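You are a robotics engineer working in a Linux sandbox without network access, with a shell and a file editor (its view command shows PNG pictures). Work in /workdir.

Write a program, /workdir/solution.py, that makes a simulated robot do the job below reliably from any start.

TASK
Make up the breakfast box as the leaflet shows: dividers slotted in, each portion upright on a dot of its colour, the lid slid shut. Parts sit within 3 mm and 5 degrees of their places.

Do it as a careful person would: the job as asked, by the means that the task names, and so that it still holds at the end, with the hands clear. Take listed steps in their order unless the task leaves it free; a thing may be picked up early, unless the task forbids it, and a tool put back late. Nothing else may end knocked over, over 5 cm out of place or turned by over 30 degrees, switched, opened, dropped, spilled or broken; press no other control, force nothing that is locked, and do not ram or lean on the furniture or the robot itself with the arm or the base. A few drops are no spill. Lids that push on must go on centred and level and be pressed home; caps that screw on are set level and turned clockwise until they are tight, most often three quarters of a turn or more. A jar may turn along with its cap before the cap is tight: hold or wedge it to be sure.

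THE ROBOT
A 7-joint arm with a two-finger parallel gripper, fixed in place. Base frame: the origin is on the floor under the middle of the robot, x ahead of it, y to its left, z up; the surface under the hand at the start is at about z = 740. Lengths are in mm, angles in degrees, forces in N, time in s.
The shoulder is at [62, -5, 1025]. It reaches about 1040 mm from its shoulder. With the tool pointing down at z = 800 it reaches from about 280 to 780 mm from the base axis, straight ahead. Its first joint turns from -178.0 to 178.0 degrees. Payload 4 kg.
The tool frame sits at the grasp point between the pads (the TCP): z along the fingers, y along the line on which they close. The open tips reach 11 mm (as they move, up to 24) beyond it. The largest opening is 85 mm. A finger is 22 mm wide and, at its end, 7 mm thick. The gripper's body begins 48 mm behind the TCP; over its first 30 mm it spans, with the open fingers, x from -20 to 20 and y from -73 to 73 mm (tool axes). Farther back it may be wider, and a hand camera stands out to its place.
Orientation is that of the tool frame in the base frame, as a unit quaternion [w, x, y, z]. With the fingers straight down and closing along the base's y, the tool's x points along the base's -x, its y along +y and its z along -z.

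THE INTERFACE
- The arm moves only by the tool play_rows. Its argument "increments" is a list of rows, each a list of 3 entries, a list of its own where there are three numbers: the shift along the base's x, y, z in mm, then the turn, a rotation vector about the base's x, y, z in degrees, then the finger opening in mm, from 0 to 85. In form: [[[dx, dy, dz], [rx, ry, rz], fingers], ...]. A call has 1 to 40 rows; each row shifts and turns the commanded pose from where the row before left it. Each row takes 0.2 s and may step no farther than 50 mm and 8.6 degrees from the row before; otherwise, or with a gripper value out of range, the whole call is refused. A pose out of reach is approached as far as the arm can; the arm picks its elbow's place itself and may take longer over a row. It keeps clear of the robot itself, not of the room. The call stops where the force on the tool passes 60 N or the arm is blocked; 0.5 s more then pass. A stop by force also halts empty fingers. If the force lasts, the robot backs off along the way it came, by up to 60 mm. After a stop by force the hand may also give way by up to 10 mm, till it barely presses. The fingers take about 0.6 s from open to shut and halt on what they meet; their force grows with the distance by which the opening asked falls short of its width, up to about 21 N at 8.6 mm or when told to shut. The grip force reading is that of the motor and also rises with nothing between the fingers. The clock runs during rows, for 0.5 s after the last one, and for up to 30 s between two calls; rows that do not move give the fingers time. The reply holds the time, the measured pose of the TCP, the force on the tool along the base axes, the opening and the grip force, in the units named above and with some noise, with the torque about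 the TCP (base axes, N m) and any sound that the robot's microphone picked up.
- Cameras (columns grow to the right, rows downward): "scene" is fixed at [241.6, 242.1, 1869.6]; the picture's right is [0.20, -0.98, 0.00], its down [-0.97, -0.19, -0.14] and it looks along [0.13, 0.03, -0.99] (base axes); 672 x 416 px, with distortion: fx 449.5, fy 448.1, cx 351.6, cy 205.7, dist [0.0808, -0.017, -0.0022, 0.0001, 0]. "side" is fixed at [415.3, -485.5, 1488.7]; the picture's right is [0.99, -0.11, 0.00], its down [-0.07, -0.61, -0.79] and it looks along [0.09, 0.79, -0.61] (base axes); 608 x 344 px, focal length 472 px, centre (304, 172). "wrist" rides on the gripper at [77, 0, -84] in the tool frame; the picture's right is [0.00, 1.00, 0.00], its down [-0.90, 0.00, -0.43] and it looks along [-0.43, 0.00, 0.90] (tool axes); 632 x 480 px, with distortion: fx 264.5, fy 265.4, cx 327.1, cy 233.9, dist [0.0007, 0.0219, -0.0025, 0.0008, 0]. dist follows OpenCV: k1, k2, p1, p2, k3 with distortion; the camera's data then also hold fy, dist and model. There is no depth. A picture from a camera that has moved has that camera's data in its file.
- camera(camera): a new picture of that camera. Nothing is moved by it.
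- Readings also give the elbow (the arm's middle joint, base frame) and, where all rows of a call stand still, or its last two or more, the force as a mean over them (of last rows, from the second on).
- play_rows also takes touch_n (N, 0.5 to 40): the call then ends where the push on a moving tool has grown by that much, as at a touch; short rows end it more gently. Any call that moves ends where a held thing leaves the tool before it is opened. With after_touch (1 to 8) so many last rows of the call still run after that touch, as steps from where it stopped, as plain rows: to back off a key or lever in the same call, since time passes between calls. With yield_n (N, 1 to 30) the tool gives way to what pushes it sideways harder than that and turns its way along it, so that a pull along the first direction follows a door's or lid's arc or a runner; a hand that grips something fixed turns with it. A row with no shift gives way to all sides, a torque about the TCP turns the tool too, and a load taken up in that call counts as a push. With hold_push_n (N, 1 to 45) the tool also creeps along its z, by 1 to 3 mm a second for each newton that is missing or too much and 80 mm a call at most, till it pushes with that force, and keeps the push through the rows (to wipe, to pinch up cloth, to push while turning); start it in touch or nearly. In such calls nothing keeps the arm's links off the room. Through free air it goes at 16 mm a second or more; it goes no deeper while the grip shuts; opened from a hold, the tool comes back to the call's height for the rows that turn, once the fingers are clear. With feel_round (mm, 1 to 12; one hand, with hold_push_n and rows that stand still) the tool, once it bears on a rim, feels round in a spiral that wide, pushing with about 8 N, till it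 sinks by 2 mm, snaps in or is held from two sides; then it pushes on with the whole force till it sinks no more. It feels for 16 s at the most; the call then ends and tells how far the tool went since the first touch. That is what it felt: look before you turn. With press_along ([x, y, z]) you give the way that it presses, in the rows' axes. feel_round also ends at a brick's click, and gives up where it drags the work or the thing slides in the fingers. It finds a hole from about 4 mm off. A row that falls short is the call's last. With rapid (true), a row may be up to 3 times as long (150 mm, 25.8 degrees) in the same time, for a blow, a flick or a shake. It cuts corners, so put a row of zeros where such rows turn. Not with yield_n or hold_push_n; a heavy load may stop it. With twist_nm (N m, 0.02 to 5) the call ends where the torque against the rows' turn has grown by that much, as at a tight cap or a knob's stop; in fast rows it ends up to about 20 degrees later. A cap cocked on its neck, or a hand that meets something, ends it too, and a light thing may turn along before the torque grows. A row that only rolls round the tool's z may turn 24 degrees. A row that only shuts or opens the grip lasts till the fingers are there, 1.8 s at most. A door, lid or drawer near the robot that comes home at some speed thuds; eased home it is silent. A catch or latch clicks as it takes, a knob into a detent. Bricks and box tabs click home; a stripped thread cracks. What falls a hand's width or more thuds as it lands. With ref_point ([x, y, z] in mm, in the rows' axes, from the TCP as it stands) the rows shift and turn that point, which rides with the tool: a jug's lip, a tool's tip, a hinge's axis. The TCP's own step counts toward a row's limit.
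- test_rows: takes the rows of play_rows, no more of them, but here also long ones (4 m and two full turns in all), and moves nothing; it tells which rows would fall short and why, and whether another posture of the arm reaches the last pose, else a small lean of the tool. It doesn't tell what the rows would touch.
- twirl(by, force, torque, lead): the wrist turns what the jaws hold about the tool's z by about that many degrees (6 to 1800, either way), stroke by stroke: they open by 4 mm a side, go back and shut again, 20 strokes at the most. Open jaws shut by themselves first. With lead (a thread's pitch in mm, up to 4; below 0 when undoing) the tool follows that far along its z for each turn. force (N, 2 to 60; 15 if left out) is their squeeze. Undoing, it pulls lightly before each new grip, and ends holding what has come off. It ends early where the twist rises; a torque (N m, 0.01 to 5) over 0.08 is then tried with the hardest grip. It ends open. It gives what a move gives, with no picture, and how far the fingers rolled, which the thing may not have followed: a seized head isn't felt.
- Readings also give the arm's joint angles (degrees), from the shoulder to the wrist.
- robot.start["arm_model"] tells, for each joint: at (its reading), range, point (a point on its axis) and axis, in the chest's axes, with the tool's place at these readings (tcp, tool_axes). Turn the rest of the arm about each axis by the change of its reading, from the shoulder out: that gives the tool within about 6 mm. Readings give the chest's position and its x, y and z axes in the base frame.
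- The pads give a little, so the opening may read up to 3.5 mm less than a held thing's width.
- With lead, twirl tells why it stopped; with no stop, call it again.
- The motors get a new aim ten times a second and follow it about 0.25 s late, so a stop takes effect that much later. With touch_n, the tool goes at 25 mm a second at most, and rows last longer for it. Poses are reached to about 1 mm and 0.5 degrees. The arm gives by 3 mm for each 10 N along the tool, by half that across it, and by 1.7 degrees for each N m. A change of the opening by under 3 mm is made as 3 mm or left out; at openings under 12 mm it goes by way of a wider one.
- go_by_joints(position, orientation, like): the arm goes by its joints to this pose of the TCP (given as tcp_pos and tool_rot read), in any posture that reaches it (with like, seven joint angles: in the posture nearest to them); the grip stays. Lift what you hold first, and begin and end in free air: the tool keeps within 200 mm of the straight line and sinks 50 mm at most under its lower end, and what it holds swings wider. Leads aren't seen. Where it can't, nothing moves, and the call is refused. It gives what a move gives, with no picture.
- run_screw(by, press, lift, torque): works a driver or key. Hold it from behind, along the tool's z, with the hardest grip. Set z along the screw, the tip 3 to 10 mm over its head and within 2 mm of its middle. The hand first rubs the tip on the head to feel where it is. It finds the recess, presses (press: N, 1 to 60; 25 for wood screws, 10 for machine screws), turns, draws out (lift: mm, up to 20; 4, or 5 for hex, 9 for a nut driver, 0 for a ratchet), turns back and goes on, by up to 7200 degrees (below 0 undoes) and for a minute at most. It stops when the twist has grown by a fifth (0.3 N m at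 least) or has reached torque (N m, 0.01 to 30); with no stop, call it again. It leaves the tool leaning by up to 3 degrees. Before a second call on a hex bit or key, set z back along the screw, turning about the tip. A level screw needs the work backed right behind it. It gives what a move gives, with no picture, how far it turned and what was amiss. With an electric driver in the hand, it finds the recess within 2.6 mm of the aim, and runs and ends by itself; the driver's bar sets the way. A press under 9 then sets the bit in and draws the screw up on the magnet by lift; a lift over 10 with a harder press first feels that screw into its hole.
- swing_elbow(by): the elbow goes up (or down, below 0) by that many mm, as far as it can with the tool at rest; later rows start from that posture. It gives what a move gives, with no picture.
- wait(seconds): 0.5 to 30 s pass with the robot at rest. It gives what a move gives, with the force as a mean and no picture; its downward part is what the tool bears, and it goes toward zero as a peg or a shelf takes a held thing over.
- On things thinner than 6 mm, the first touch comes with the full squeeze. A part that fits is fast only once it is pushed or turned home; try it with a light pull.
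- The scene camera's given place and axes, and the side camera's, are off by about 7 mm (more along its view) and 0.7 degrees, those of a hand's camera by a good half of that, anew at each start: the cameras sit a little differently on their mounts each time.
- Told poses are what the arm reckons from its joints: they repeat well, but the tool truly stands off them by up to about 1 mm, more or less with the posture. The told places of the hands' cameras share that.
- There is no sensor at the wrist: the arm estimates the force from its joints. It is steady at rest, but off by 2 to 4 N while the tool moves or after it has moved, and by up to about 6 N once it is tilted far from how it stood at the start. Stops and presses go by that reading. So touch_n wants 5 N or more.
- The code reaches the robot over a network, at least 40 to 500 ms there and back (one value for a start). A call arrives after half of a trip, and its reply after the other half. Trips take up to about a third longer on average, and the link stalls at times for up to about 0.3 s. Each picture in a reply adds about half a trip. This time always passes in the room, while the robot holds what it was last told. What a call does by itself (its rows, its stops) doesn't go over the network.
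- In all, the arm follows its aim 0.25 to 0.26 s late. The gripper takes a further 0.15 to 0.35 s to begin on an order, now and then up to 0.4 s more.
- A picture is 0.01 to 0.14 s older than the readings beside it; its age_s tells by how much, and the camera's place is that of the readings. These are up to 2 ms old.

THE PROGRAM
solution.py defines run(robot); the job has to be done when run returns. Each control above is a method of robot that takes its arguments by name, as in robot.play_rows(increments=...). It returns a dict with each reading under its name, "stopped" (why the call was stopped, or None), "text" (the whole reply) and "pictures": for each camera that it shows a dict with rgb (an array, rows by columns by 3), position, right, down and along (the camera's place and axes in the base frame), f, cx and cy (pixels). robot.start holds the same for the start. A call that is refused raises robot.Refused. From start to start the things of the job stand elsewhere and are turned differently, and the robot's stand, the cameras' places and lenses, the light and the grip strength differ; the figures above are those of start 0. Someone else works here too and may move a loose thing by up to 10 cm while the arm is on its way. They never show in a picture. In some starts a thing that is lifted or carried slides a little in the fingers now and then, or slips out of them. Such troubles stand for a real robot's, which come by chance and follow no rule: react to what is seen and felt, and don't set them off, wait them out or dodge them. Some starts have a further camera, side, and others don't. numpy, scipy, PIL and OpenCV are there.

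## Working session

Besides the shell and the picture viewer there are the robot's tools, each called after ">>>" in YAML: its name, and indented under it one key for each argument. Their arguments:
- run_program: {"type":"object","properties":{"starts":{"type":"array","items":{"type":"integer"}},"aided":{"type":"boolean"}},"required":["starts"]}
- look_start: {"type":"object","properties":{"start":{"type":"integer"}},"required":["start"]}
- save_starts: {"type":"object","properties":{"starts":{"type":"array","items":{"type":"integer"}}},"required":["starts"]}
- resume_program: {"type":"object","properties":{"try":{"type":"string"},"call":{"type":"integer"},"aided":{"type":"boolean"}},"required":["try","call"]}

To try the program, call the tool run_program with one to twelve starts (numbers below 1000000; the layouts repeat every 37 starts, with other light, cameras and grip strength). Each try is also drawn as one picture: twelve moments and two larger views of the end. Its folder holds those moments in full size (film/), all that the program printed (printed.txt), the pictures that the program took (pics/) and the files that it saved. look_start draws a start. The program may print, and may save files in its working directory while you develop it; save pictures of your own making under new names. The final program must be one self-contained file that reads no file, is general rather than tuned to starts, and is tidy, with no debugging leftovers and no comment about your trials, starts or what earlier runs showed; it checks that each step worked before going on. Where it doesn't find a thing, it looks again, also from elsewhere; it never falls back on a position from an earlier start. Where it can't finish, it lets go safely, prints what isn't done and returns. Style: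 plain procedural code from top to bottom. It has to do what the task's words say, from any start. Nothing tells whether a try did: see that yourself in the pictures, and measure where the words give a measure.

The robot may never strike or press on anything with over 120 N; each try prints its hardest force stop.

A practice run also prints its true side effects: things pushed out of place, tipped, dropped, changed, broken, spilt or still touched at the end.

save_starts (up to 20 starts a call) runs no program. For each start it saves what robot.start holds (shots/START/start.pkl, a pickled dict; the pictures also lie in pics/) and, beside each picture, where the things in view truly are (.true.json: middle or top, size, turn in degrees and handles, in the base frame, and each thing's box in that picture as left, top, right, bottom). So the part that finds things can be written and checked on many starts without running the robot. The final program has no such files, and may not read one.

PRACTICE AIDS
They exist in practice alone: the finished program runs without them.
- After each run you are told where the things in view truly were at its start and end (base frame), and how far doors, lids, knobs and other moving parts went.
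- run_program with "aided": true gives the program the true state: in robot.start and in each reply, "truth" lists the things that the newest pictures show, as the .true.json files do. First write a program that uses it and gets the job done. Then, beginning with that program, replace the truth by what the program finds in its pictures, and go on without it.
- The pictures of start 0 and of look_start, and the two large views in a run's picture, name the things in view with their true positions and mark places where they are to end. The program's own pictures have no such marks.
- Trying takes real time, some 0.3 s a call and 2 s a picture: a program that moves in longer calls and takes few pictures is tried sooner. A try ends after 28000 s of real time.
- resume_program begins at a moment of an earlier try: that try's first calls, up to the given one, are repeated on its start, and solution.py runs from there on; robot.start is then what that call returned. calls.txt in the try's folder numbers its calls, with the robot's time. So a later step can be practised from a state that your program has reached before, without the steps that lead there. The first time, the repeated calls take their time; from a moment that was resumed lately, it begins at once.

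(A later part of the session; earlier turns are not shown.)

```bash
cd /workdir && cat src/30_cam.py src/40_box.py
```

```text
# ----------------------------------------------------------------- cameras

def told_pose(picture):
    axes = np.array([picture["right"], picture["down"], picture["along"]]).T
    return pose(picture["position"], Rotation.from_matrix(axes).as_matrix())


def note_mount(picture):
    """Average the told place of the hand camera on the tool."""
    arm.mounts.append(chain(inverse(arm.at), chain(arm.base, told_pose(picture))))
    arm.mount = pose(np.mean([m.p for m in arm.mounts], axis=0),
                     Rotation.from_matrix([m.R for m in arm.mounts]).mean().as_matrix())


def make_view(picture, on_hand):
    rgb = np.asarray(picture["rgb"], np.float32)[..., :3]
    view = SimpleNamespace(
        rgb=rgb, maps=None, told=told_pose(picture), on_hand=on_hand, width=arm.width,
        focal=np.array([picture["f"], picture.get("fy", picture["f"])]),
        centre=np.array([picture["cx"], picture["cy"]]),
        dist=np.array(picture.get("dist", np.zeros(5)), float))
    return aimed(view, arm.camera_error)


def aimed(view, camera_error):
    """The view with its camera and tool poses in the present frame."""
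    told = chain(arm.base, view.told)
    view.camera = nudged(told, camera_error) if view.on_hand else told
    view.tool = chain(told, inverse(arm.mount)) if view.on_hand else None
    return view


def look():
    settle()
    picture = arm.robot.camera(camera="wrist")["pictures"]["wrist"]
    note_mount(picture)
    return make_view(picture, True)


def project(view, points):
    q = local(view.camera, points)
    depth = np.maximum(q[..., 2], 1e-3)
    x, y = np.clip(q[..., 0] / depth, -1.7, 1.7), np.clip(q[..., 1] / depth, -1.7, 1.7)
    k1, k2, p1, p2, k3 = view.dist
    r = np.minimum(x * x + y * y, 3.0)
    radial = 1 + r * (k1 + r * (k2 + r * k3))
    return view.centre + view.focal * np.stack(
        [x * radial + 2 * p1 * x * y + p2 * (r + 2 * x * x),
         y * radial + 2 * p2 * x * y + p1 * (r + 2 * y * y)], axis=-1)


def in_sight(view, points):
    """Which points lie in the picture and not behind the gripper."""
    uv = project(view, points)
    seen = np.all((uv > 3) & (uv < np.array(view.rgb.shape[1::-1]) - 4), axis=-1)
    if view.on_hand:
        eye = local(view.tool, view.camera.p)
        q = local(view.tool, points)
        for side in np.linspace(-13.0, 13.0, 5):
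            part = (eye[0] - side) / np.maximum(eye[0] - q[..., 0], 1e-3)
            hit = eye + part[..., None] * (q - eye)
            finger = (hit[..., 2] < tip_reach(view.width) + 3) & (np.abs(hit[..., 1]) > view.width / 2 - 2)
            seen &= ~((part < 1) & (finger | (hit[..., 2] < -35)))
    return seen


def seen_past(solids, margin=1.0):
    """A test like in_sight that also leaves out what these solids hide."""
    def usable(view, points):
        seen = in_sight(view, points)
        for solid in solids:
            eye = local(solid.pose, view.camera.p)
            span = local(solid.pose, points) - eye + 1e-6
            near, far = (-solid.half - margin - eye) / span, (solid.half + margin - eye) / span
            enter, leave = np.minimum(near, far).max(axis=-1), np.maximum(near, far).min(axis=-1)
            seen &= (enter > leave) | (enter > 1) | (leave < 0)
        return seen
    return usable


def sample(image, uv):
    where = [uv[..., 1], uv[..., 0]]
    if image.ndim == 2:
        return map_coordinates(image, where, order=1, mode="nearest")
    return np.stack([sample(image[..., c], uv) for c in range(image.shape[2])], axis=-1)


def grid(low, high, cell, height):
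    xs, ys = (np.arange(a, b, cell) for a, b in zip(low, high))
    return np.stack([*np.meshgrid(xs, ys), np.full((len(ys), len(xs)), float(height))], axis=-1)


def plan_view(view, image, points):
    """The image as seen from above on a grid of points, and which of them are in sight."""
    uv = project(view, points).astype(np.float32)
    return cv2.remap(image, uv, None, cv2.INTER_LINEAR), in_sight(view, points)


def shade(rgb):
    """Colours as lightness, redness and yellowness, on a logarithmic scale."""
    r, g, b = np.moveaxis(np.log(np.asarray(rgb, np.float32) + 6), -1, 0)
    return np.stack([(r + g + b) / 3, r - g, (r + g) / 2 - b], axis=-1)


def unshade(tones):
    light, red, yellow = np.moveaxis(tones, -1, 0)
    return np.exp(np.stack([light + red / 2 + yellow / 3, light - red / 2 + yellow / 3, light - 2 * yellow / 3], -1)) - 6


def colour_maps(view):
    """For each kind of surface, how likely it is at each pixel; bright tones clip as they do in the picture."""
    if view.maps is None:
        spread = np.float32([0.2, 0.04, 0.06])
        tone = shade(cv2.GaussianBlur(view.rgb, (0, 0), 0.8) * arm.gain)
        middle = np.median(tone[:260, :, 0])
        pixels = (tone / spread).reshape(-1, 3)
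        likes = {}
        for name, ends in TONES.items():
            tones = np.vstack([np.linspace(pale, deep, 12) + X * (middle + more)
                               for pale, deep in zip(ends[::2], ends[1::2]) for more in (-0.22, 0.0)])
            tones = shade(np.clip(unshade(tones), 0, 255 * arm.gain)) / spread
            gaps = np.min(np.sum(tones ** 2, axis=1)[:, None] - 2 * tones @ pixels.T, axis=0) + np.sum(pixels ** 2, axis=1)
            likes[name] = ((1 + np.maximum(gaps, 0) / 4) ** -3).reshape(tone.shape[:2])
        total = sum(likes.values()) + 0.002
        view.maps = {name: like / total for name, like in likes.items()}
    return view.maps


def mean_plan(views, image_of, points):
    """The mean of the plan views of image_of(view) over the views that see each point."""
    plans = [plan_view(view, image_of(view), points) for view in views]
    return sum(image * seen for image, seen in plans) / np.maximum(sum(seen for _, seen in plans), 1)


def find_edges(view, image, outline, reach, least):
    """For each point of an outline the strongest edge within reach pixels across it.

    In a one-channel image only steps down toward the outside count. Returns the
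    edges' pixels, the outline's normals and which points have an edge.
    """
    points, tangents, outward = outline
    uv = project(view, points)
    normals = unit(project(view, points + 0.5 * tangents) - uv)[:, ::-1] * [1, -1]
    normals *= np.where(np.sum(normals * (project(view, points + 0.5 * outward) - uv), axis=1) < 0, -1, 1)[:, None]
    steps = np.arange(-reach - 2, reach + 2.01, 0.5)
    slope = gaussian_filter1d(sample(image, uv[:, None] + normals[:, None] * steps[:, None]),
                              1.5, axis=1, order=1, mode="nearest") * 2
    strength = np.linalg.norm(slope, axis=2) if image.ndim == 3 else -slope
    peak = (strength[:, 1:-1] >= strength[:, :-2]) & (strength[:, 1:-1] > strength[:, 2:])
    merit = strength[:, 1:-1] * peak * (np.abs(steps[1:-1]) <= reach) * (1 - 0.5 * (steps[1:-1] / reach) ** 2)
    best, rows = merit.argmax(axis=1) + 1, np.arange(len(uv))
    before, top, after = (strength[rows, best + k] for k in (-1, 0, 1))
    offset = steps[best] + 0.25 * np.clip((after - before) / np.maximum(2 * top - before - after, 1e-9), -1, 1)
    found = (merit.max(axis=1) > 0) & (top > least)
    return uv + normals * offset[:, None], normals, found


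def sights_of(views, outline, usable=in_sight, channels=slice(3)):
    """What fit_outline needs of each view; outline(x, eye) gives points, tangents and outward directions."""
    return [(view, view.rgb[..., channels], outline, usable) for view in views]


def fit_outline(sights, spread, reaches, least=2.5):
    """Fit the numbers x of the sights' outlines to the edges in their pictures.

    spread tells how far each number is likely to lie from 0. Returns x and the share
    of the usable outline that has an edge right on it.
    """
    spread = np.asarray(spread, float)
    x = np.zeros(len(spread))
    for reach in reaches:
        edges, expected = [], 0
        for view, image, outline, usable in sights:
            shape = outline(x, view.camera.p)
            seen = usable(view, shape[0]) & shape[2].any(axis=1)
            uv, normals, found = find_edges(view, image, shape, reach, least)
            edges.append((view, outline, uv, normals, found & seen))
            expected += seen.sum()

        def misses(x):
            return np.concatenate([np.sum((project(view, outline(x, view.camera.p)[0]) - uv) * normals, axis=1)[ok]
                                   for view, outline, uv, normals, ok in edges])

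        def residuals(x):
            gaps, scale = misses(x), max(0.5, reach / 4)
            return np.r_[np.sign(gaps) * scale * np.sqrt(np.log1p((gaps / scale) ** 2)), x / spread]

        x = least_squares(residuals, x, x_scale=spread, max_nfev=12).x
    return x, np.sum(np.abs(misses(x)) < 1.0) / (expected + 8)


def line_outline(a, b, outward, spacing):
    a, b = np.array(a, float), np.array(b, float)
    count = max(2, round(np.linalg.norm(b - a) / spacing))
    points = a + (np.arange(count)[:, None] + 0.5) / count * (b - a)
    return points, np.tile(unit(b - a), (count, 1)), np.tile(outward, (count, 1))


def ring_outline(centre, radius, count):
    angles = np.linspace(0, 2 * np.pi, count, endpoint=False)
    outward = np.stack([np.cos(angles), np.sin(angles), np.zeros(count)], axis=1)
    return centre + radius * outward, np.cross(Z, outward), outward


def block_outline(frame, size, eye, spacing):
    """The edges of a block; only those that bound its shape as seen from the eye point outward."""
    eye, half, axes = local(frame, eye), np.asarray(size) / 2, np.eye(3)
    edges = []
    for (i, j, k), a, b in itertools.product(((0, 1, 2), (1, 2, 0), (2, 0, 1)), (1, -1), (1, -1)):
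        outward = a * axes[j] + b * axes[k]
        bounds = (a * eye[j] > half[j]) != (b * eye[k] > half[k])
        edges.append(line_outline((outward - axes[i]) * half, (outward + axes[i]) * half, outward * bounds,
                                  min(spacing, half[i] / 2)))
    return moved_outline(frame, joined(edges))


def joined(outlines):
    return tuple(np.concatenate(parts) for parts in zip(*outlines))


def moved_outline(frame, outline):
    points, tangents, outward = outline
    return place(frame, points), tangents @ frame.R.T, outward @ frame.R.T


def best_matches(maps, patterns, points, yaws):
    """For each cell of a grid the best score and yaw of a pattern laid over the maps.

    Each map has its pattern, an array of (x, y, weight).
    """
    cell = points[0, 1, 0] - points[0, 0, 0]
    height, width = points.shape[:2]
    best = np.full((height, width), -np.inf, np.float32)
    best_yaw = np.zeros_like(best)
    pad = math.ceil(max(np.hypot(p[:, 0], p[:, 1]).max() for p in patterns) / cell) + 1
    maps = [np.pad(m.astype(np.float32), pad) for m in maps]
    for yaw in yaws:
        score = np.zeros_like(best)
        for image, pattern in zip(maps, patterns):
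            spots = np.round(pattern[:, :2] @ turn(Z * yaw)[:2, :2].T / cell).astype(int) + pad
            for (col, row), weight in zip(spots, pattern[:, 2].astype(np.float32)):
                score += weight * image[row:row + height, col:col + width]
        best_yaw[score > best] = yaw
        best = np.maximum(best, score)
    return best, best_yaw


def peak_pose(scores, yaws, points):
    spot = np.unravel_index(scores.argmax(), scores.shape)
    return pose(points[spot], turn(Z * float(yaws[spot]))), float(scores[spot])


def peaks(scores, points, count, apart, least):
    """The grid indices of the highest scores that lie this far apart."""
    scores = scores.copy()
    for _ in range(count):
        spot = np.unravel_index(scores.argmax(), scores.shape)
        if scores[spot] < least:
            return
        yield spot
        scores[np.linalg.norm(points - points[spot], axis=-1) < apart] = -np.inf


def viewpoint(target, distance, yaw, tilt):
    """The tool pose from which the hand camera sees the target a little above its picture's middle."""
    R = tool_down(yaw, tilt)
    gaze = arm.mount.R @ turn(X * 12.0) @ Z
    return pose(target - R @ (distance * gaze + arm.mount.p), R)


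def look_at(target, distance, yaw=90.0, tilt=15.0):
    """Look at a target from the view nearest to the one asked for that the arm can take."""
    changes = itertools.product(range(-180, 180, 10), range(-20, 55, 5), range(0, 121, 20))
    for more, lean, farther in sorted(changes, key=lambda c: abs(c[0]) + 2 * abs(c[1] - tilt) + c[2] / 2):
        tool = viewpoint(np.asarray(target, float), distance + farther, yaw + more, lean)
        if tool.p[2] > 100 and reach_margin(tool, 20.0) > 2 and clearance(tool, 85.0, []) > 15:
            travel(tool)
            return look()
    raise Trouble("there is no place to look from")


# ----------------------------------------------------------------- the box

def divider_size(index):
    return np.array([SHORT if index else LONG, THICK, HIGH])


def plate(at, index):
    return block(at, np.zeros(3), divider_size(index))


def divider_slot(index):
    """Where the long divider (0) and the short ones (1 to 4) belong."""
    if index == 0:
        return chain(bench.box, pose(Z * HIGH / 2, np.eye(3)))
    return chain(bench.box, pose([(index - 2.5) * PITCH, 0, HIGH / 2], turn(Z * 90)))


def box_block():
    return block(bench.box, Z * RIM / 2, (*2 * (INNER + WALL), RIM))


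def box_walls():
    (length, width), middle = INNER + WALL / 2, RIM / 2
    return [block(bench.box, (0, width, middle), (2 * length + WALL, WALL, RIM)),
            block(bench.box, (0, -width, middle), (2 * length + WALL, WALL, RIM)),
            block(bench.box, (-length, 0, middle), (WALL, 2 * width, RIM)),
            block(bench.box, (length, 0, SILL / 2), (WALL, 2 * width, SILL))]


def box_solids():
    """The box's walls and what has been put into it."""
    dividers = [plate(divider_slot(index), index) for index in range(bench.dividers)]
    portions = [can(chain(bench.box, pose(dot + Z * PORTIONS[colour][1] / 2, np.eye(3))), *PORTIONS[colour])
                for dot, colour in zip(DOTS[:bench.packed], COLOURS)]
    return box_walls() + dividers + portions


@functools.lru_cache(maxsize=None)
def dots_outline():
    return joined([ring_outline(dot, DOT_RADIUS, 24) for dot in DOTS])


def rim_outline(eye):
    """The edges of the box's rim; an outer edge counts only where the wall's outer face is out of view."""
    edges = []
    for side, (more, out) in itertools.product((1, -1), ((0.0, -1), (WALL, 1))):
        (x, y), end = INNER + more, SILL if side > 0 else RIM
        along, across = side * out * ((out < 0) | (side * eye[:2] < (x, y)))
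        edges.append(line_outline((2 - x, side * y, RIM), (x - 8, side * y, RIM), Y * across, 4.0))
        edges.append(line_outline((side * x, 6 - y, end), (side * x, y - 6, end), X * along, 3.0))
    return joined(edges)


def spot_box(view, low, high, height, yaws):
    """The box's rough pose from its pattern of dots, and about how many dots bear it out."""
    points = grid(low, high, 4.0, height)
    image, seen = plan_view(view, cv2.blur(view.rgb, (2, 2)), points)
    image = np.clip(image, 0, 255).astype(np.uint8)
    contrast = shade(cv2.blur(image, (3, 3))) - shade(cv2.medianBlur(image, 19))
    maps = [np.exp(-0.5 * np.sum(((contrast - DOT_SHADES[c]) / [0.2, 0.11, 0.15]) ** 2, axis=-1)) for c in COLOURS]
    maps = [cv2.dilate(cv2.blur(m * seen, (3, 3)), np.ones((3, 3))) for m in maps]
    patterns = [np.array([[x, y, 1.0]]) for x, y, _ in DOTS]
    return peak_pose(*best_matches(maps, patterns, points, yaws), points)


def outward_yaw(point):
    return heading(point - shoulder())


def find_box():
    """Find the box roughly, and set up the bench frame on it."""
    pictures, home = arm.robot.start["pictures"], arm.at
    for swing in (0.0, 45.0, -45.0, 90.0, -90.0, 0.0):
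        if swing:
            spot = turn(Z * swing) @ home.p
            move(pose(spot, tool_down(heading(spot), 20.0)), step=20.0)
            pictures = {name: arm.robot.camera(camera=name)["pictures"][name] for name in pictures}
        found, score = max((spot_box(make_view(picture, name == "wrist"), (-500, -1000), (1100, 1000),
                                     FLOOR_IN_BASE, range(0, 360, 3)) for name, picture in pictures.items()),
                           key=lambda match: match[1])
        if score > 4.5:
            use_frame(found)
            bench.box = pose(np.zeros(3), np.eye(3))
            return
    raise Trouble("the box was not found")


def fit_camera(views):
    """Measure the box and the hand camera's error together; returns the share of the dots' rims that fit."""
    spread = np.array([10, 10, 0.5, 2, 5, 5, 5, 0.5, 0.5, 0.5])

    def as_seen(x, view):
        error = chain(view.camera, inverse(nudged(view.camera, x[4:])))
        return chain(error, on_ground(bench.box, x))

    def dots_in(view):
        return sights_of([view], lambda x, eye: moved_outline(as_seen(x, view), dots_outline()),
                         seen_past(box_walls(), 4.0))[0]

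    def accept(x):
        bench.box = on_ground(bench.box, x)
        arm.camera_error = arm.camera_error + x[4:]
        for view in views:
            aimed(view, arm.camera_error)

    yaws = heading(bench.box.R[:, 0]) + np.arange(-4, 4.1)
    spots = [(view, *spot_box(view, bench.box.p[:2] - (230, 140), bench.box.p[:2] + (230, 140), 0.0, yaws))
             for view in views]

    def misses(x):
        gaps = [(project(view, place(as_seen(x, view), DOTS)) - project(view, place(spot, DOTS))).ravel() / 8
                for view, spot, score in spots if score > 4]
        return np.concatenate([*gaps, x / spread])

    accept(least_squares(misses, np.zeros(10), x_scale=spread, loss="soft_l1").x)
    for reaches in ((10, 7, 4), (3, 2, 2)):
        x, share = fit_outline([dots_in(view) for view in views], spread, reaches, 3.0)
        accept(x)
    return share


def balance_colours(views):
    """Take out the camera's colour cast: the dark dots never clip, and together they are nearly grey."""
    rings = [ring_outline(dot, 10.0, 12)[0] for dot, colour in zip(DOTS, COLOURS)
             if colour in ("purple", "brown", "green", "black")]
    dark = np.mean([np.log(np.median(np.vstack([sample(view.rgb, project(view, ring)) for view in views]), axis=0))
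                    for ring in rings], axis=0)
    arm.gain = np.float32(np.exp(dark.mean() - dark + [0.02, -0.005, -0.015]))


def calibrate():
    """Look at the dots from all round, and put the bench frame on the box as measured."""
    ahead = outward_yaw(np.zeros(3))
    for _ in range(3):
        views = [look_at(bench.box.p, 330.0, ahead, 20.0)]
        bench.box, _ = spot_box(views[0], (-320, -240), (320, 240), 0.0, np.arange(-30, 30.1, 1.5))
        for along, distance, yaw, tilt in ((-60, 260, 110, 15), (0, 240, 50, 0), (0, 220, 0, 20),
                                           (0, 240, -50, 25), (60, 260, -110, 5)):
            views.append(look_at(place(bench.box, X * along), distance, ahead + yaw, tilt))
        if fit_camera(views) > 0.7:
            use_frame(bench.box)
            bench.box = pose(np.zeros(3), np.eye(3))
            balance_colours([aimed(view, arm.camera_error) for view in views])
            return
    raise Trouble("the box's dots were not seen well")


def on_ground(at, x):
    return nudged(at, [*x[:3], 0, 0, x[3]])


def fit_box(views, at):
    """The box's pose fitted to its rim and to the dots that can be seen, and the share of them that fit."""
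    bench.box = at

    def sights_in(view):
        hiding = held_solids(view.tool) + ([block(bench.lid, np.zeros(3), LID)] if bench.lid else [])
        edges = rim_outline(local(at, view.camera.p))
        return (sights_of([view], lambda x, eye: moved_outline(on_ground(at, x), edges), seen_past(hiding), 0)
                + sights_of([view], lambda x, eye: moved_outline(on_ground(at, x), dots_outline()),
                            seen_past(hiding + box_solids(), 3.0)))

    x, share = fit_outline([sight for view in views for sight in sights_in(view)],
                           [2, 2, 0.4 * len(views), 0.7], (12, 7, 3, 2), 3.0)
    return on_ground(at, x), share


def spot_rim(view, near):
    """The box's rough pose from its rim alone, which shows as a light band."""
    points = grid(near.p[:2] - (320, 220), near.p[:2] + (320, 220), 2.0, RIM)
    light, seen = plan_view(view, np.log(view.rgb[..., 0] + 6), points)
    band = np.clip(cv2.blur(light, (3, 3)) - cv2.blur(light, (7, 7)), -0.08, 0.08) * seen
    x, y = INNER + WALL / 2
    pattern = np.array([(along, side, 1.0) for along in np.linspace(-x, x, 28) for side in (y, -y)]
                       + [(-x, across, 1.5) for across in np.linspace(-y, y, 12)])
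    found, _ = peak_pose(*best_matches([band], [pattern], points, heading(near.R[:, 0]) + np.arange(-35, 35.1)), points)
    return shifted(found, Z * (near.p[2] - RIM))


def track_box(view=None):
    """Measure the box, which stands loose, in this view; without one, or if it is not there, look for it."""
    known = bench.box
    if view:
        bench.box, share = fit_box([view], known)
        if share > 0.6:
            return
    for distance, yaw, tilt in ((290.0, 0, 20), (380.0, 40, 25), (380.0, -40, 10)):
        view = look_at(known.p + Z * 30, distance, outward_yaw(known.p) + yaw, tilt)
        for start in (known, spot_rim(view, known)):
            bench.box, share = fit_box([view], start)
            if share > 0.6:
                return
    bench.box = known
    raise Trouble("the box was lost from sight")
```

```bash
cd /workdir && cat src/45_hunt.py src/50_dividers.py src/55_fallen.py
```

```text
# ------------------------------------------------ finding what has fallen

def surface_of(solid):
    """Points on a solid's surface in its own frame, and their outward normals scaled by the area they stand for."""
    half, parts = solid.half, []
    if solid.round:
        for height in np.linspace(-half[2], half[2], 5):
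            points, _, outward = ring_outline(Z * height, half[0], 14)
            parts.append((points, outward * 4 * np.pi * half[0] * half[2] / 70))
        for end, radius in itertools.product((1, -1), (0.45, 0.9)):
            points = ring_outline(Z * end * half[2], radius * half[0], 8)[0]
            parts.append((points, np.tile(Z * end * np.pi * half[0] ** 2 / 16, (8, 1))))
        return joined(parts)
    spreads = [np.linspace(0.8 - size, size - 0.8, min(12, 1 + round(size / 5))) * (size > 3) for size in half]
    for axis, side in itertools.product(range(3), (1, -1)):
        points = np.array(list(itertools.product(*spreads[:axis], [side * half[axis]], *spreads[axis + 1:])))
        area = 4 * np.prod(half) / half[axis] / len(points)
        parts.append((points, np.tile(np.eye(3)[axis] * side * area, (len(points), 1))))
    return joined(parts)


def covered(view, solids):
    """The pixels in which these solids appear, with a small margin."""
    mask = np.zeros(view.rgb.shape[:2], np.uint8)
    for solid in solids:
        corners = (surface_of(solid)[0] if solid.round else np.array(list(itertools.product((1, -1), repeat=3))) * solid.half)
        cv2.fillConvexPoly(mask, cv2.convexHull(np.int32(project(view, place(solid.pose, corners)).round())), 1)
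    return cv2.dilate(mask, np.ones((5, 5), np.uint8))


def evidence(view, likeness, alike, others):
    """How much each pixel speaks for or against a thing of this likeness, given known solids like it and unlike it."""
    against = np.where(covered(view, alike + others), 0.15, 0.7)
    return cv2.blur(np.where(covered(view, alike), 0.15, 1.0) * likeness - against * (1 - likeness), (2, 2))


def hunt_scores(clues, surface, centres, turns, solids):
    """How well a shape in each of these poses covers the evidence in the views, without sinking into anything."""
    points, normals = (np.float32(part @ turns.as_matrix().transpose(0, 2, 1)) for part in surface)
    points += centres[:, None]
    total = np.zeros(len(centres))
    for view, image in clues:
        uv = np.clip(np.int32(project(view, points) + 0.5), 0, np.array(image.shape[::-1]) - 1)
        facing = np.maximum(np.einsum("nkj,nj->nk", normals, unit(view.camera.p - centres)), 0)
        total += np.sum(facing * image[uv[..., 1], uv[..., 0]], axis=1)
    depth = np.max([TABLE - points[:, ::3, 2]] + [-distance_to(solid, points[:, ::3]) for solid in solids], axis=0)
    return 4 * total / len(clues) / np.linalg.norm(surface[1], axis=1).sum() - 0.15 * np.maximum(depth, 0).mean(axis=1)


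def hunt(clues, shape, guess, solids):
    """The likeliest pose of a shape that lies anyhow near a guess, and its score; found by breeding guesses."""
    random, surface, reach = np.random.default_rng(0), surface_of(shape), shape.half.max()
    solids = [solid for solid in solids if distance_to(solid, guess.p) < reach + 90]
    centres = np.c_[guess.p[:2] + random.normal(0, 0.35 * reach, (2500, 2)), random.uniform(TABLE, 80, 2500)]
    turns = Rotation.from_euler("xyz", random.uniform(-1, 1, (2500, 3)) * (180, 30, 180), degrees=True)
    centres[:100] = guess.p + random.normal(0, 2, (100, 3))
    turns[:100] = Rotation.from_matrix([guess.R] * 100)
    levers = np.hypot(shape.half[[1, 2, 0]], shape.half[[2, 0, 1]])
    for size in np.geomspace(1.0, 0.06, 16):
        parents = np.tile(np.argsort(-hunt_scores(clues, surface, centres, turns, solids))[:25], 16)
        jitter = random.normal(0, size, (len(parents), 6)) * random.integers(0, 2, (len(parents), 6))
        jitter[:25] = 0
        centres = centres[parents] + turns[parents].apply(jitter[:, :3] * 10)
        turns = turns[parents] * Rotation.from_rotvec(jitter[:, 3:] * 8 / levers)
    return pose(centres[0], turns[0].as_matrix()), float(hunt_scores(clues, surface, centres[:1], turns[:1], solids)[0])


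def likely_spots(clues, count):
    """The places on the table with the most evidence."""
    plans = []
    for height in (0.0, 30.0, 60.0):
        points = grid((-480, -290), (600, 100), 5.0, height)
        images, seen = zip(*(plan_view(view, np.float32(np.maximum(image - 0.15, 0)), points) for view, image in clues))
        plans.append(cv2.GaussianBlur(np.sum(np.multiply(images, seen), axis=0) / np.maximum(np.sum(seen, axis=0), 2), (0, 0), 3))
    return [points[spot] * [1, 1, 0] for spot in peaks(np.max(plans, axis=0), points, count, 60.0, 0.06)]


def views_round(spot, distance, apart):
    """Three views of a spot from different sides."""
    ahead = outward_yaw(spot)
    return [look_at(spot + apart * shift * level(ahead + angle), distance, ahead, 30.0)
            for shift, angle in ((1.0, 90), (0.75, 180), (1.0, -90))]


def sightings(shape, likeness, last, alike, others):
    """Look for a fallen thing, first where it last was; yields each likely pose with close views of it."""
    def best_in(views, guess):
        clues = [(view, evidence(view, likeness(view), alike, others)) for view in views]
        guesses = [guess] + [pose(spot, guess.R) for spot in likely_spots(clues, 3)]
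        return max((hunt(clues, shape, guess, alike + others) for guess in guesses), key=lambda found: found[1])

    for spot in (last.p * [1, 1, 0], bench.box.p, (-280, -120, 0), (0, -180, 0), (280, -100, 0)):
        at, score = best_in(views_round(np.array(spot, float), 300.0, 110.0), last)
        debug("far", at.p, score)
        if score > 0.2:
            views = views_round(at.p, 160.0 + 0.7 * shape.half.max(), 90.0)
            at, score = best_in(views, at)
            debug("near", at.p, score)
            if score > 0.3:
                yield at, views


def walnut_in(view):
    """How likely each pixel shows walnut, which is redder than the pale wood, and darker in the shade."""
    light, red, yellow = np.moveaxis(shade(cv2.GaussianBlur(view.rgb, (0, 0), 0.8) * arm.gain), -1, 0)
    light, ruddy = light - np.median(light[:260]), red - 0.55 * yellow
    dim = np.clip((-0.3 - light) / 0.4, 0, 1)
    margins = [(ruddy + 0.15 * np.maximum(-0.5 - light, 0) + 0.015) / 0.03, (0.2 - ruddy) / 0.04,
               (yellow - 0.16 * (1 - dim)) / 0.06, (red - 0.12 + 0.08 * dim) / 0.04, (0.35 - light) / 0.15]
    return np.clip(0.5 + np.min(margins, axis=0) / 2, 0, 1)


# ------------------------------------------------------------ the dividers

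def fit_block(views, size, at, spread, reaches, hiding=()):
    """Fit a block to the edges in the views; spread is for its shift and turn in its own axes."""
    sights = sights_of(views, lambda x, eye: block_outline(nudged(at, x), size, eye, 4.0), seen_past(hiding))
    x, share = fit_outline(sights, spread, reaches)
    return nudged(at, x), share


def spot_dividers(views, index):
    """The poses of the dividers of this kind that stand outside the box, the nearest to it first."""
    points = grid((-480, -280), (480, 100), 2.5, HIGH - 5)
    plans = [plan_view(view, colour_maps(view)["brown"], points) for view in views]
    walnut = np.min([np.where(seen, image, 1.0) for image, seen in plans], axis=0)
    walnut *= (sum(seen for _, seen in plans) > 0) & (distance_to(box_block(), points) > 4)
    size = divider_size(index)
    end = size[0] / 2
    pattern = np.array([(x, y, weight / 16) for x in np.linspace(4 - end, end - 4, 16)
                        for y, weight in ((0, 0.8), (-12, -0.3), (12, -0.3))]
                       + [(side * (end + more), 0, -0.02 * np.sign(more)) for side in (1, -1)
                          for more in (-10, -7, -4.5, -2, 2, 4.5, 7, 10)])
    scores, yaws = best_matches([cv2.GaussianBlur(walnut, (0, 0), 0.6)], [pattern], points, np.arange(0, 180, 1.0))
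    found = []
    for _ in range(5 - bench.dividers if index else 1):
        at, score = peak_pose(scores, yaws, points)
        scores[distance_to(plate(at, index), points) < 25] = 0
        at, share = fit_block(views, size, shifted(at, Z * (2.5 - HIGH / 2)), [4, 2, 1, 0.3, 0.3, 1], (6, 3, 2), [box_block()])
        found += [at] * bool(score > 0.35 and share > 0.5)
    return sorted(found, key=lambda at: np.linalg.norm(at.p - bench.box.p))


def find_divider(index):
    """The pose of the next divider in its rack; also notes the racks and the other dividers in them."""
    racks = [(0, -110), (-290, -70)]
    for x, y in [racks[index > 0], racks[index == 0], (280, -100), (-200, -180), racks[index > 0]]:
        views = [look_at((x - 20, y - 20, 20), 300.0, 90.0, 18.0), look_at((x + 20, y, 20), 270.0, 70.0, 15.0)]
        found = spot_dividers(views, index)
        if found:
            if len(bench.racks) == min(index, 1):
                middle = np.mean([at.p for at in found], axis=0) * [1, 1, 0] + Z * (MAT + RACK_HEIGHT / 2)
                size = (*(SHORT_RACK * [1, len(found)] if index else LONG_RACK), RACK_HEIGHT)
                bench.racks.append(block(pose(middle, found[0].R), np.zeros(3), size))
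                bench.rack_home = middle
            bench.racked = found[1:]
            return found[0]
    raise Trouble("no divider was found")


def divider_obstacles():
    return box_solids() + bench.racks + [plate(at, 1) for at in bench.racked]


def ground_under(solid):
    """The level of the mat, or of the table where the solid reaches lower than that."""
    return TABLE if solid.pose.p[2] - np.abs(solid.pose.R[2]) @ solid.half < MAT - 4 else MAT


def face_hold(at, index, solids):
    """A way to take a divider by its faces, from its top edge, or None.

    One that lies too flat for the hand is rolled up about its foot as the fingers close.
    """
    slot, ground = divider_slot(index), ground_under(plate(at, index))
    for roll in (0.0, 15.0, 25.0, 35.0, 45.0):
        foot = nudged(at, [0, 0, -HIGH / 2, -roll * np.sign(at.R[2, 1]), 0, 0])
        rolled = nudged(foot, [0, 0, HIGH / 2, 0, 0, 0])
        opening = round(12 + 2 * HIGH * math.sin(math.radians(roll)))
        least = math.ceil(8 + HIGH * (1 - math.cos(math.radians(roll))) + tip_reach(THICK) - tip_reach(opening))
        asides = (17.0, 30.0) if index else (0.0, 20.0, -20.0)
        for aside, tilt, yaw in itertools.product(asides, range(0, 45, 5), (0.0, 180.0)) if rolled.R[2, 2] > 0.5 else ():
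            R = tool_down(yaw, tilt)
            for depth in range(max(18, least), least - 1, -1):
                grip = pose(Z * (HIGH / 2 - depth + 11 * abs(R[0, 2])) - aside * level(yaw) - R[:, 2] * tip_reach(THICK), R)
                tool, puts = chain(rolled, grip), [chain(nudged(slot, [0, 0, 0, 0, 0, spin]), grip) for spin in (0, 180)]
                if not reachable(tool):
                    break
                if (all(clearance(shifted(tool, rolled.R[:, 2] * back), opening, solids, ground) > 2.5 for back in (0, 15, 30))
                        and any(reachable(put) and clearance(put, 12.0, box_walls()) > 2.5 for put in puts)):
                    return SimpleNamespace(grip=grip, tool=tool, opening=opening, way=rolled.R[:, 2])
    return None


def take_by_faces(at, index, hold):
    """Take a divider, and bring it upright."""
    travel(shifted(hold.tool, hold.way * 30 + Z * 30), opening=85.0)
    spread = [2 if index else 0.01, 2, 0.3, 0.01, 0.01, 0.5] if at.R[2, 2] > 0.9 else [0.3] * 6
    seen, share = fit_block([look()], divider_size(index), at, spread, (6, 3, 2), divider_obstacles())
    debug("hover", share, local(at, seen.p))
    if share < 0.45:
        raise Trouble("the divider is no longer where it was")
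    tool = chain(seen, chain(inverse(at), hold.tool))
    set_fingers(hold.opening)
    if lower(tool, 32.0, 8.0, hold.way):
        raise Trouble("the fingers met something beside the divider")
    bench.astray = at
    grasp("divider", plate(inverse(hold.grip), index), THICK, 0.0)
    move(shifted(tool, Z * 25), step=6.0)
    if hold.way[2] < 0.99:
        high = shifted(chain(arm.aim, arm.held.pose), Z * max(0.0, TRAVEL - arm.aim.p[2]))
        move(tool_for(high), tool_for(pose(high.p, turn(Z * heading(high.R[:, 0])))), step=15.0, swivel=5.0)
    put = tool_for(divider_slot(index))
    if not reachable(put) or clearance(put, 12.0, box_walls()) < 2.5:
        arm.held.pose = nudged(arm.held.pose, [0, 0, 0, 0, 0, 180])


def take_divider(index):
    at = find_divider(index)
    at = pose(at.p, turn(Z * (heading(divider_slot(index).R[:, 0]) + wrap(heading(at.R[:, 0]) - heading(divider_slot(index).R[:, 0]), 180.0))))
    hold = face_hold(at, index, divider_obstacles())
    if not hold:
        raise Trouble("the divider is out of reach")
    take_by_faces(at, index, hold)


def measure_held_divider(view):
    seen, share = fit_block([view], 2 * arm.held.half, chain(view.tool, arm.held.pose),
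                            [3, 0.5, 0.5, 0.1, 0.5, 0.3], (8, 4, 2))
    debug_held(view, seen, share)
    if share < 0.4:
        raise Trouble("the divider is not seen in the hand")
    arm.held.pose = chain(inverse(view.tool), seen)


def check_divider(index):
    """See from above that a divider sits in its slots."""
    free_hand()
    view = look()
    track_box(view)
    slot = divider_slot(index)
    at, share = fit_block([view], divider_size(index), slot, [0.5, 1, 2, 0.1, 0.5, 0.3], (8, 4, 2), box_solids())
    debug("check", share, local(slot, at.p))
    if share < 0.4:
        raise Trouble("the divider is not seen in its slots")
    if np.linalg.norm(at.p - slot.p) > 2.8:
        raise Trouble("the divider does not sit in its slots")


def level_divider(index):
    """Press the held divider on the box's rim: that levels it in the fingers, and tells how deep it sits in them."""
    x, y = (INNER + WALL / 2) * ((-1, 0) if index else (0, -1))
    rest = pose(place(bench.box, [x, y, RIM + HIGH / 2]), divider_slot(index).R)
    travel(tool_for(shifted(rest, Z * 30)))
    if move(tool_for(shifted(rest, -Z * 6)), step=2.5, touch_n=14.0):
        settle()
        now = chain(arm.at, arm.held.pose)
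        debug("levelled", now.p - rest.p, arm.force)
        arm.held.pose = chain(inverse(arm.at), pose([*now.p[:2], rest.p[2]], turn(Z * heading(now.R[:, 0]))))
    move(shifted(arm.aim, Z * 25), step=6.0)


def lower_divider(index):
    """Bring the held divider in askew, square it between the walls and lower it; returns whether it went down."""
    def over_slot(height, yaw):
        return tool_for(nudged(divider_slot(index), [0, 0, height, 0, 0, yaw]))

    skew = 25.0 if index else 15.0
    skew = max((skew, -skew), key=lambda yaw: reach_margin(over_slot(76, yaw)))
    travel(over_slot(76, skew))
    view = look()
    measure_held_divider(view)
    track_box(view)
    travel(over_slot(76, skew))
    if not move(over_slot(48, skew), step=5.0, touch_n=8.0):
        move(over_slot(48, skew / 2), over_slot(48, 0), swivel=2.5)
        move(over_slot(-1.5, 0), step=3.0, touch_n=14.0)
        if (arm.at.p - over_slot(0, 0).p)[2] < 3:
            return True
        move(over_slot(48, 0), over_slot(48, skew), step=5.0, swivel=2.5)
    move(over_slot(76, skew), step=5.0)
    track_box(look())
    return False


def slot_divider(index):
    if bench.astray:
        recover_divider(index)
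    else:
        take_divider(index)
    for _ in range(4):
        if lower_divider(index):
            release(10.0)
            bench.astray = divider_slot(index)
            check_divider(index)
            bench.astray, bench.dividers = None, index + 1
            return
        level_divider(index)
    raise Trouble("the divider does not go down into its slots")


# ------------------------------------------------ a divider that has fallen

def notch_contrast(views, at, index, usable):
    """How plainly the notches show where a divider in this pose has them: a short one's below, the long one's above."""
    places = [0.0] if index else PITCH * np.arange(-1.5, 2)
    heights = np.arange(4.0, 15.0, 2.0) * (-1 if index else 1)
    contrasts = [0.0]
    for view, along in itertools.product(views, places):
        eye = unit(local(at, view.camera.p) - X * along)
        points = place(at, [[(along + aside, 0, height) for aside in np.arange(-7.0, 7.1)] for height in heights])
        if abs(eye[1]) > 0.25 and usable(view, points).all():
            tones = shade(sample(view.rgb, project(view, points))).mean(axis=0)
            contrasts.append(np.linalg.norm(tones[5:10] - tones[[0, 1, -2, -1]].mean(axis=0), axis=1).max())
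    return float(np.mean(contrasts))


def fit_fallen(views, at, index, hiding):
    """Fit a divider that lies anyhow, taking it as flat or upright where that fits nearly as well."""
    size = divider_size(index)
    square = turn(Z * heading(at.R[:, 0])) @ turn(X * 90 * round(heading(at.R[2, :0:-1]) / 90))
    starts = [(shifted(at, Z * up), [3, 3, 3, 8, 3, 3], 0.15) for up in (0, 4)]
    starts += [(pose(at.p + Z * up, square), [3, 3, 3, *(0.01 + 3 * np.abs(square[2]))], 0.0) for up in (0, 3, 6)]
    fits = [(*fit_block(views, size, start, spread, (5, 3, 2, 2), hiding), doubt) for start, spread, doubt in starts]
    debug("fits", np.array([fit[1] * 10 for fit in fits]))
    return max(fits, key=lambda fit: fit[1] - fit[2])[:2]


def find_astray(index):
    """The pose of the divider that is neither in the hand nor in its slots."""
    alike, others = box_solids()[4:] + [plate(at, 1) for at in bench.racked], box_walls() + bench.racks
    for at, views in sightings(plate(bench.astray, index), walnut_in, bench.astray, alike, others):
        at, share = fit_fallen(views, at, index, alike + box_walls())
        ways = [at, nudged(at, [0, 0, 0, 180, 0, 0])]
        debug("fit", at.p, share, "rise", math.degrees(math.asin(at.R[2, 2])), np.array([notch_contrast(views, way, index, seen_past(alike + others)) for way in ways]) * 10)
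        if share > 0.5:
            return max(ways, key=lambda way: notch_contrast(views, way, index, seen_past(alike + others))
                       + 0.04 * way.R[2, 2] ** 3)
    bench.astray = None
    raise Trouble("the fallen divider was not found")


def edge_holds(at, index, solids, room=0.5):
    """The tool's poses that take a lying divider by its two long edges, those near its middle first."""
    if abs(at.R[2, 2]) > 0.65:
        return
    asides = sorted(np.linspace(-1, 1, 13 if index else 19) * (divider_size(index)[0] / 2 - 8), key=abs)
    for aside, tilt, yaw in itertools.product(asides, (0, 10, 20, -10), (0, 180)):
        R = tool_down(heading(at.R[:, 2] * [1, 1, 0]) + 90 + yaw, tilt)
        tip = place(at, X * aside) - Z * (np.abs(at.R[2, 1:]) @ (THICK, HIGH) / 2 - 11 * abs(R[2, 0]))
        tool = pose(tip - R[:, 2] * tip_reach(HIGH), R)
        if reachable(tool) and all(clearance(shifted(tool, Z * up), HIGH + 8, solids, TABLE - 5) > room
                                   for up in (1 + room, 15, 30)):
            yield tool


def rim_rests(index):
    """The poses in which a divider lies safely across the box's rim, the steadiest first."""
    half = divider_size(index)[0] / 2
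    along = np.linspace(12 - half, half - 12, round(half / 1.5))
    rests = []
    for angle in range(0, 360, 15):
        R = turn(Z * angle) @ turn(-X * 90)
        centres = place(bench.box, grid(-INNER, INNER, 8.0, RIM + THICK / 2).reshape(-1, 3))
        points = centres[:, None, None] + along[:, None] * R[:, 0] + np.array([-10, 10])[:, None, None] * R[:, 2]
        borne = np.min([distance_to(wall, points - Z * THICK) for wall in box_walls()[:3]], axis=0) < 0
        span = np.minimum(np.max(borne * along, axis=2), np.max(borne * -along, axis=2)).min(axis=1)
        rests += [(width, pose(centre, R)) for width, centre, ends in zip(span, centres, points)
                  if width > 25 and ends[..., 1].max() < 85]
    return [rest for _, rest in sorted(rests, key=lambda rest: -rest[0])]


def plan_rest(at, index, solids):
    """An edge hold on a lying divider, and a place on the rim where it can then be taken by its faces; or None."""
    tools = list(itertools.islice(edge_holds(at, index, solids), 8))
    for rest in rim_rests(index) if tools else ():
        if rest.R[2, 1] * at.R[2, 1] < 0:
            rest = nudged(rest, [0, 0, 0, 0, 0, 180])
        puts = [chain(rest, chain(inverse(at), tool)) for tool in tools]
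        fitting = [tool for tool, put in zip(tools, puts)
                   if reachable(put) and clearance(shifted(put, Z * 5), HIGH + 8, solids) > 0]
        if fitting and all(face_hold(shifted(rest, shift), index, solids) for shift in (4 * X, -4 * X, 4 * Y, -4 * Y)):
            return fitting[0], rest
    return None


def touch_down(tool, opening):
    """Bring the fingertips down to this pose, or to just over the ground if they feel it there."""
    travel(shifted(tool, Z * 50), opening=opening)
    lower(shifted(tool, -Z * 2), 30.0, 6.0)
    settle()
    debug("touch", (arm.at.p - tool.p)[2], arm.force)
    if (arm.at.p - tool.p)[2] > 3.5:
        raise Trouble("the fingers met something on their way down")
    move(pose([*tool.p[:2], arm.at.p[2] + 0.8], tool.R))


def lay_on_rim(at, index, tool, rest):
    """Take a lying divider by its long edges, and lay it across the box's rim."""
    touch_down(tool, HIGH + 8)
    width = np.abs(at.R.T @ tool.R[:, 1])[1:] @ (THICK, HIGH)
    grasp("divider", plate(chain(inverse(arm.aim), at), index), width, width - 10)
    move(shifted(arm.aim, Z * 25), step=6.0)
    travel(shifted(tool_for(rest), Z * 45))
    lower(shifted(tool_for(rest), -Z * 2), 15.0, 6.0)
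    bench.astray = rest
    release(8.0)


def pushes(moving, fixed, lengths):
    """Straight pushes on the first of the moving solids with the flat of the shut fingers, as (tool, shift)."""
    at = moving[0].pose
    points = np.vstack([place(solid.pose, surface_of(solid)[0]) for solid in moving])
    ground = bench.box.p[2] if distance_to(box_block(), at.p) < 0 else ground_under(moving[0])
    least = min(0.0, *(distance_to(solid, points).min() for solid in fixed)) - 1.5
    for angle in heading(at.R[:, 0]) + np.arange(0, 360, 90):
        way, side, tools = level(angle), level(angle + 90), []
        behind = at.p * [1, 1, 0] - way * (np.abs(way @ at.R) @ moving[0].half + 12)
        for aside, lean, yaw in itertools.product((0, 4, -4, 8, -8), (0, 15, 30, -15, -30), (90, -90)):
            R = turn(side * lean) @ tool_down(angle + yaw)
            tip = behind + side * aside + Z * (ground + 7.3 * abs(R[2, 1]))
            tool = pose(tip - R[:, 2] * tip_reach(0.0), R)
            tools += [tool] * (reachable(tool) and all(clearance(shifted(tool, Z * up), 0.0, moving + fixed, TABLE - 5) > 1.5
                                                       for up in (2, 20, 40)))
        for length in lengths:
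            shift = way * length
            tools = [tool for tool in tools if reachable(shifted(tool, shift))
                     and clearance(shifted(tool, shift + Z * 2), 0.0, fixed, TABLE - 5) > 1.5]
            x, y, _ = (points + shift).T
            if (not tools or min(distance_to(solid, points + shift).min() for solid in fixed) < least
                    or not (-420 < x.min() and -265 < y.min() and y.max() < 90)):
                break
            yield tools[0], shift


def push(tool, shift):
    touch_down(tool, 0.0)
    move(shifted(arm.aim, shift + 4.7 * unit(shift)), step=5.0, touch_n=15.0)
    move(shifted(arm.aim, -4 * unit(shift)))
    free_hand()


def freeing_push(at, index, solids):
    """A push after which a divider lies with room for the fingers beside it, or None."""
    for tool, shift in pushes([plate(at, index)], solids, np.arange(8.0, 200.0, 8.0)):
        if all(any(edge_holds(shifted(at, shift * part), index, solids, 2.5)) for part in (0.9, 1.0)):
            return tool, shift
    return None


def make_room(at, index, solids):
    """Push a fallen divider clear of what is in the fingers' way, or else the short dividers' rack a little aside."""
    found = freeing_push(at, index, solids)
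    if found:
        bench.astray = shifted(at, found[1])
        return push(*found)
    for rack in bench.racks[1:]:
        fixed = [solid for solid in solids if distance_to(rack, solid.pose.p) > 15]
        for tool, shift in pushes([rack] + [plate(other, 1) for other in bench.racked], fixed, [28.0]):
            moved = block(shifted(rack.pose, shift), np.zeros(3), 2 * rack.half)
            racked = [shifted(other, shift) for other in bench.racked]
            after = fixed + [moved] + [plate(other, 1) for other in racked]
            if (np.linalg.norm(moved.pose.p - bench.rack_home) < 35 and clearance(tool, 0.0, [plate(at, index)], TABLE - 5) > 2
                    and (any(edge_holds(at, index, after, 2.5)) or freeing_push(at, index, after))):
                bench.racks[1], bench.racked = moved, racked
                return push(tool, shift)
    raise Trouble("the fallen divider cannot be taken")


def recover_divider(index):
    """Get a fallen divider into the hand, upright and level: at once, or by way of the rim, making room if need be."""
    lid = None
    for _ in range(6):
        at = bench.astray = find_astray(index)
        debug_astray(at)
        if at.R[2, 2] < 0.99 and not lid:
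            lid = spot_lid(lid_views(0, -190))
        solids = divider_obstacles() + ([block(lid, np.zeros(3), LID), lid_handle(lid)] if lid else [])
        hold = face_hold(at, index, solids)
        if hold:
            take_by_faces(at, index, hold)
            if hold.way[2] < 0.99:
                level_divider(index)
            return
        plan = plan_rest(at, index, solids)
        if plan:
            lay_on_rim(at, index, *plan)
        else:
            make_room(at, index, solids)
    raise Trouble("the fallen divider is not yet in the hand")
```

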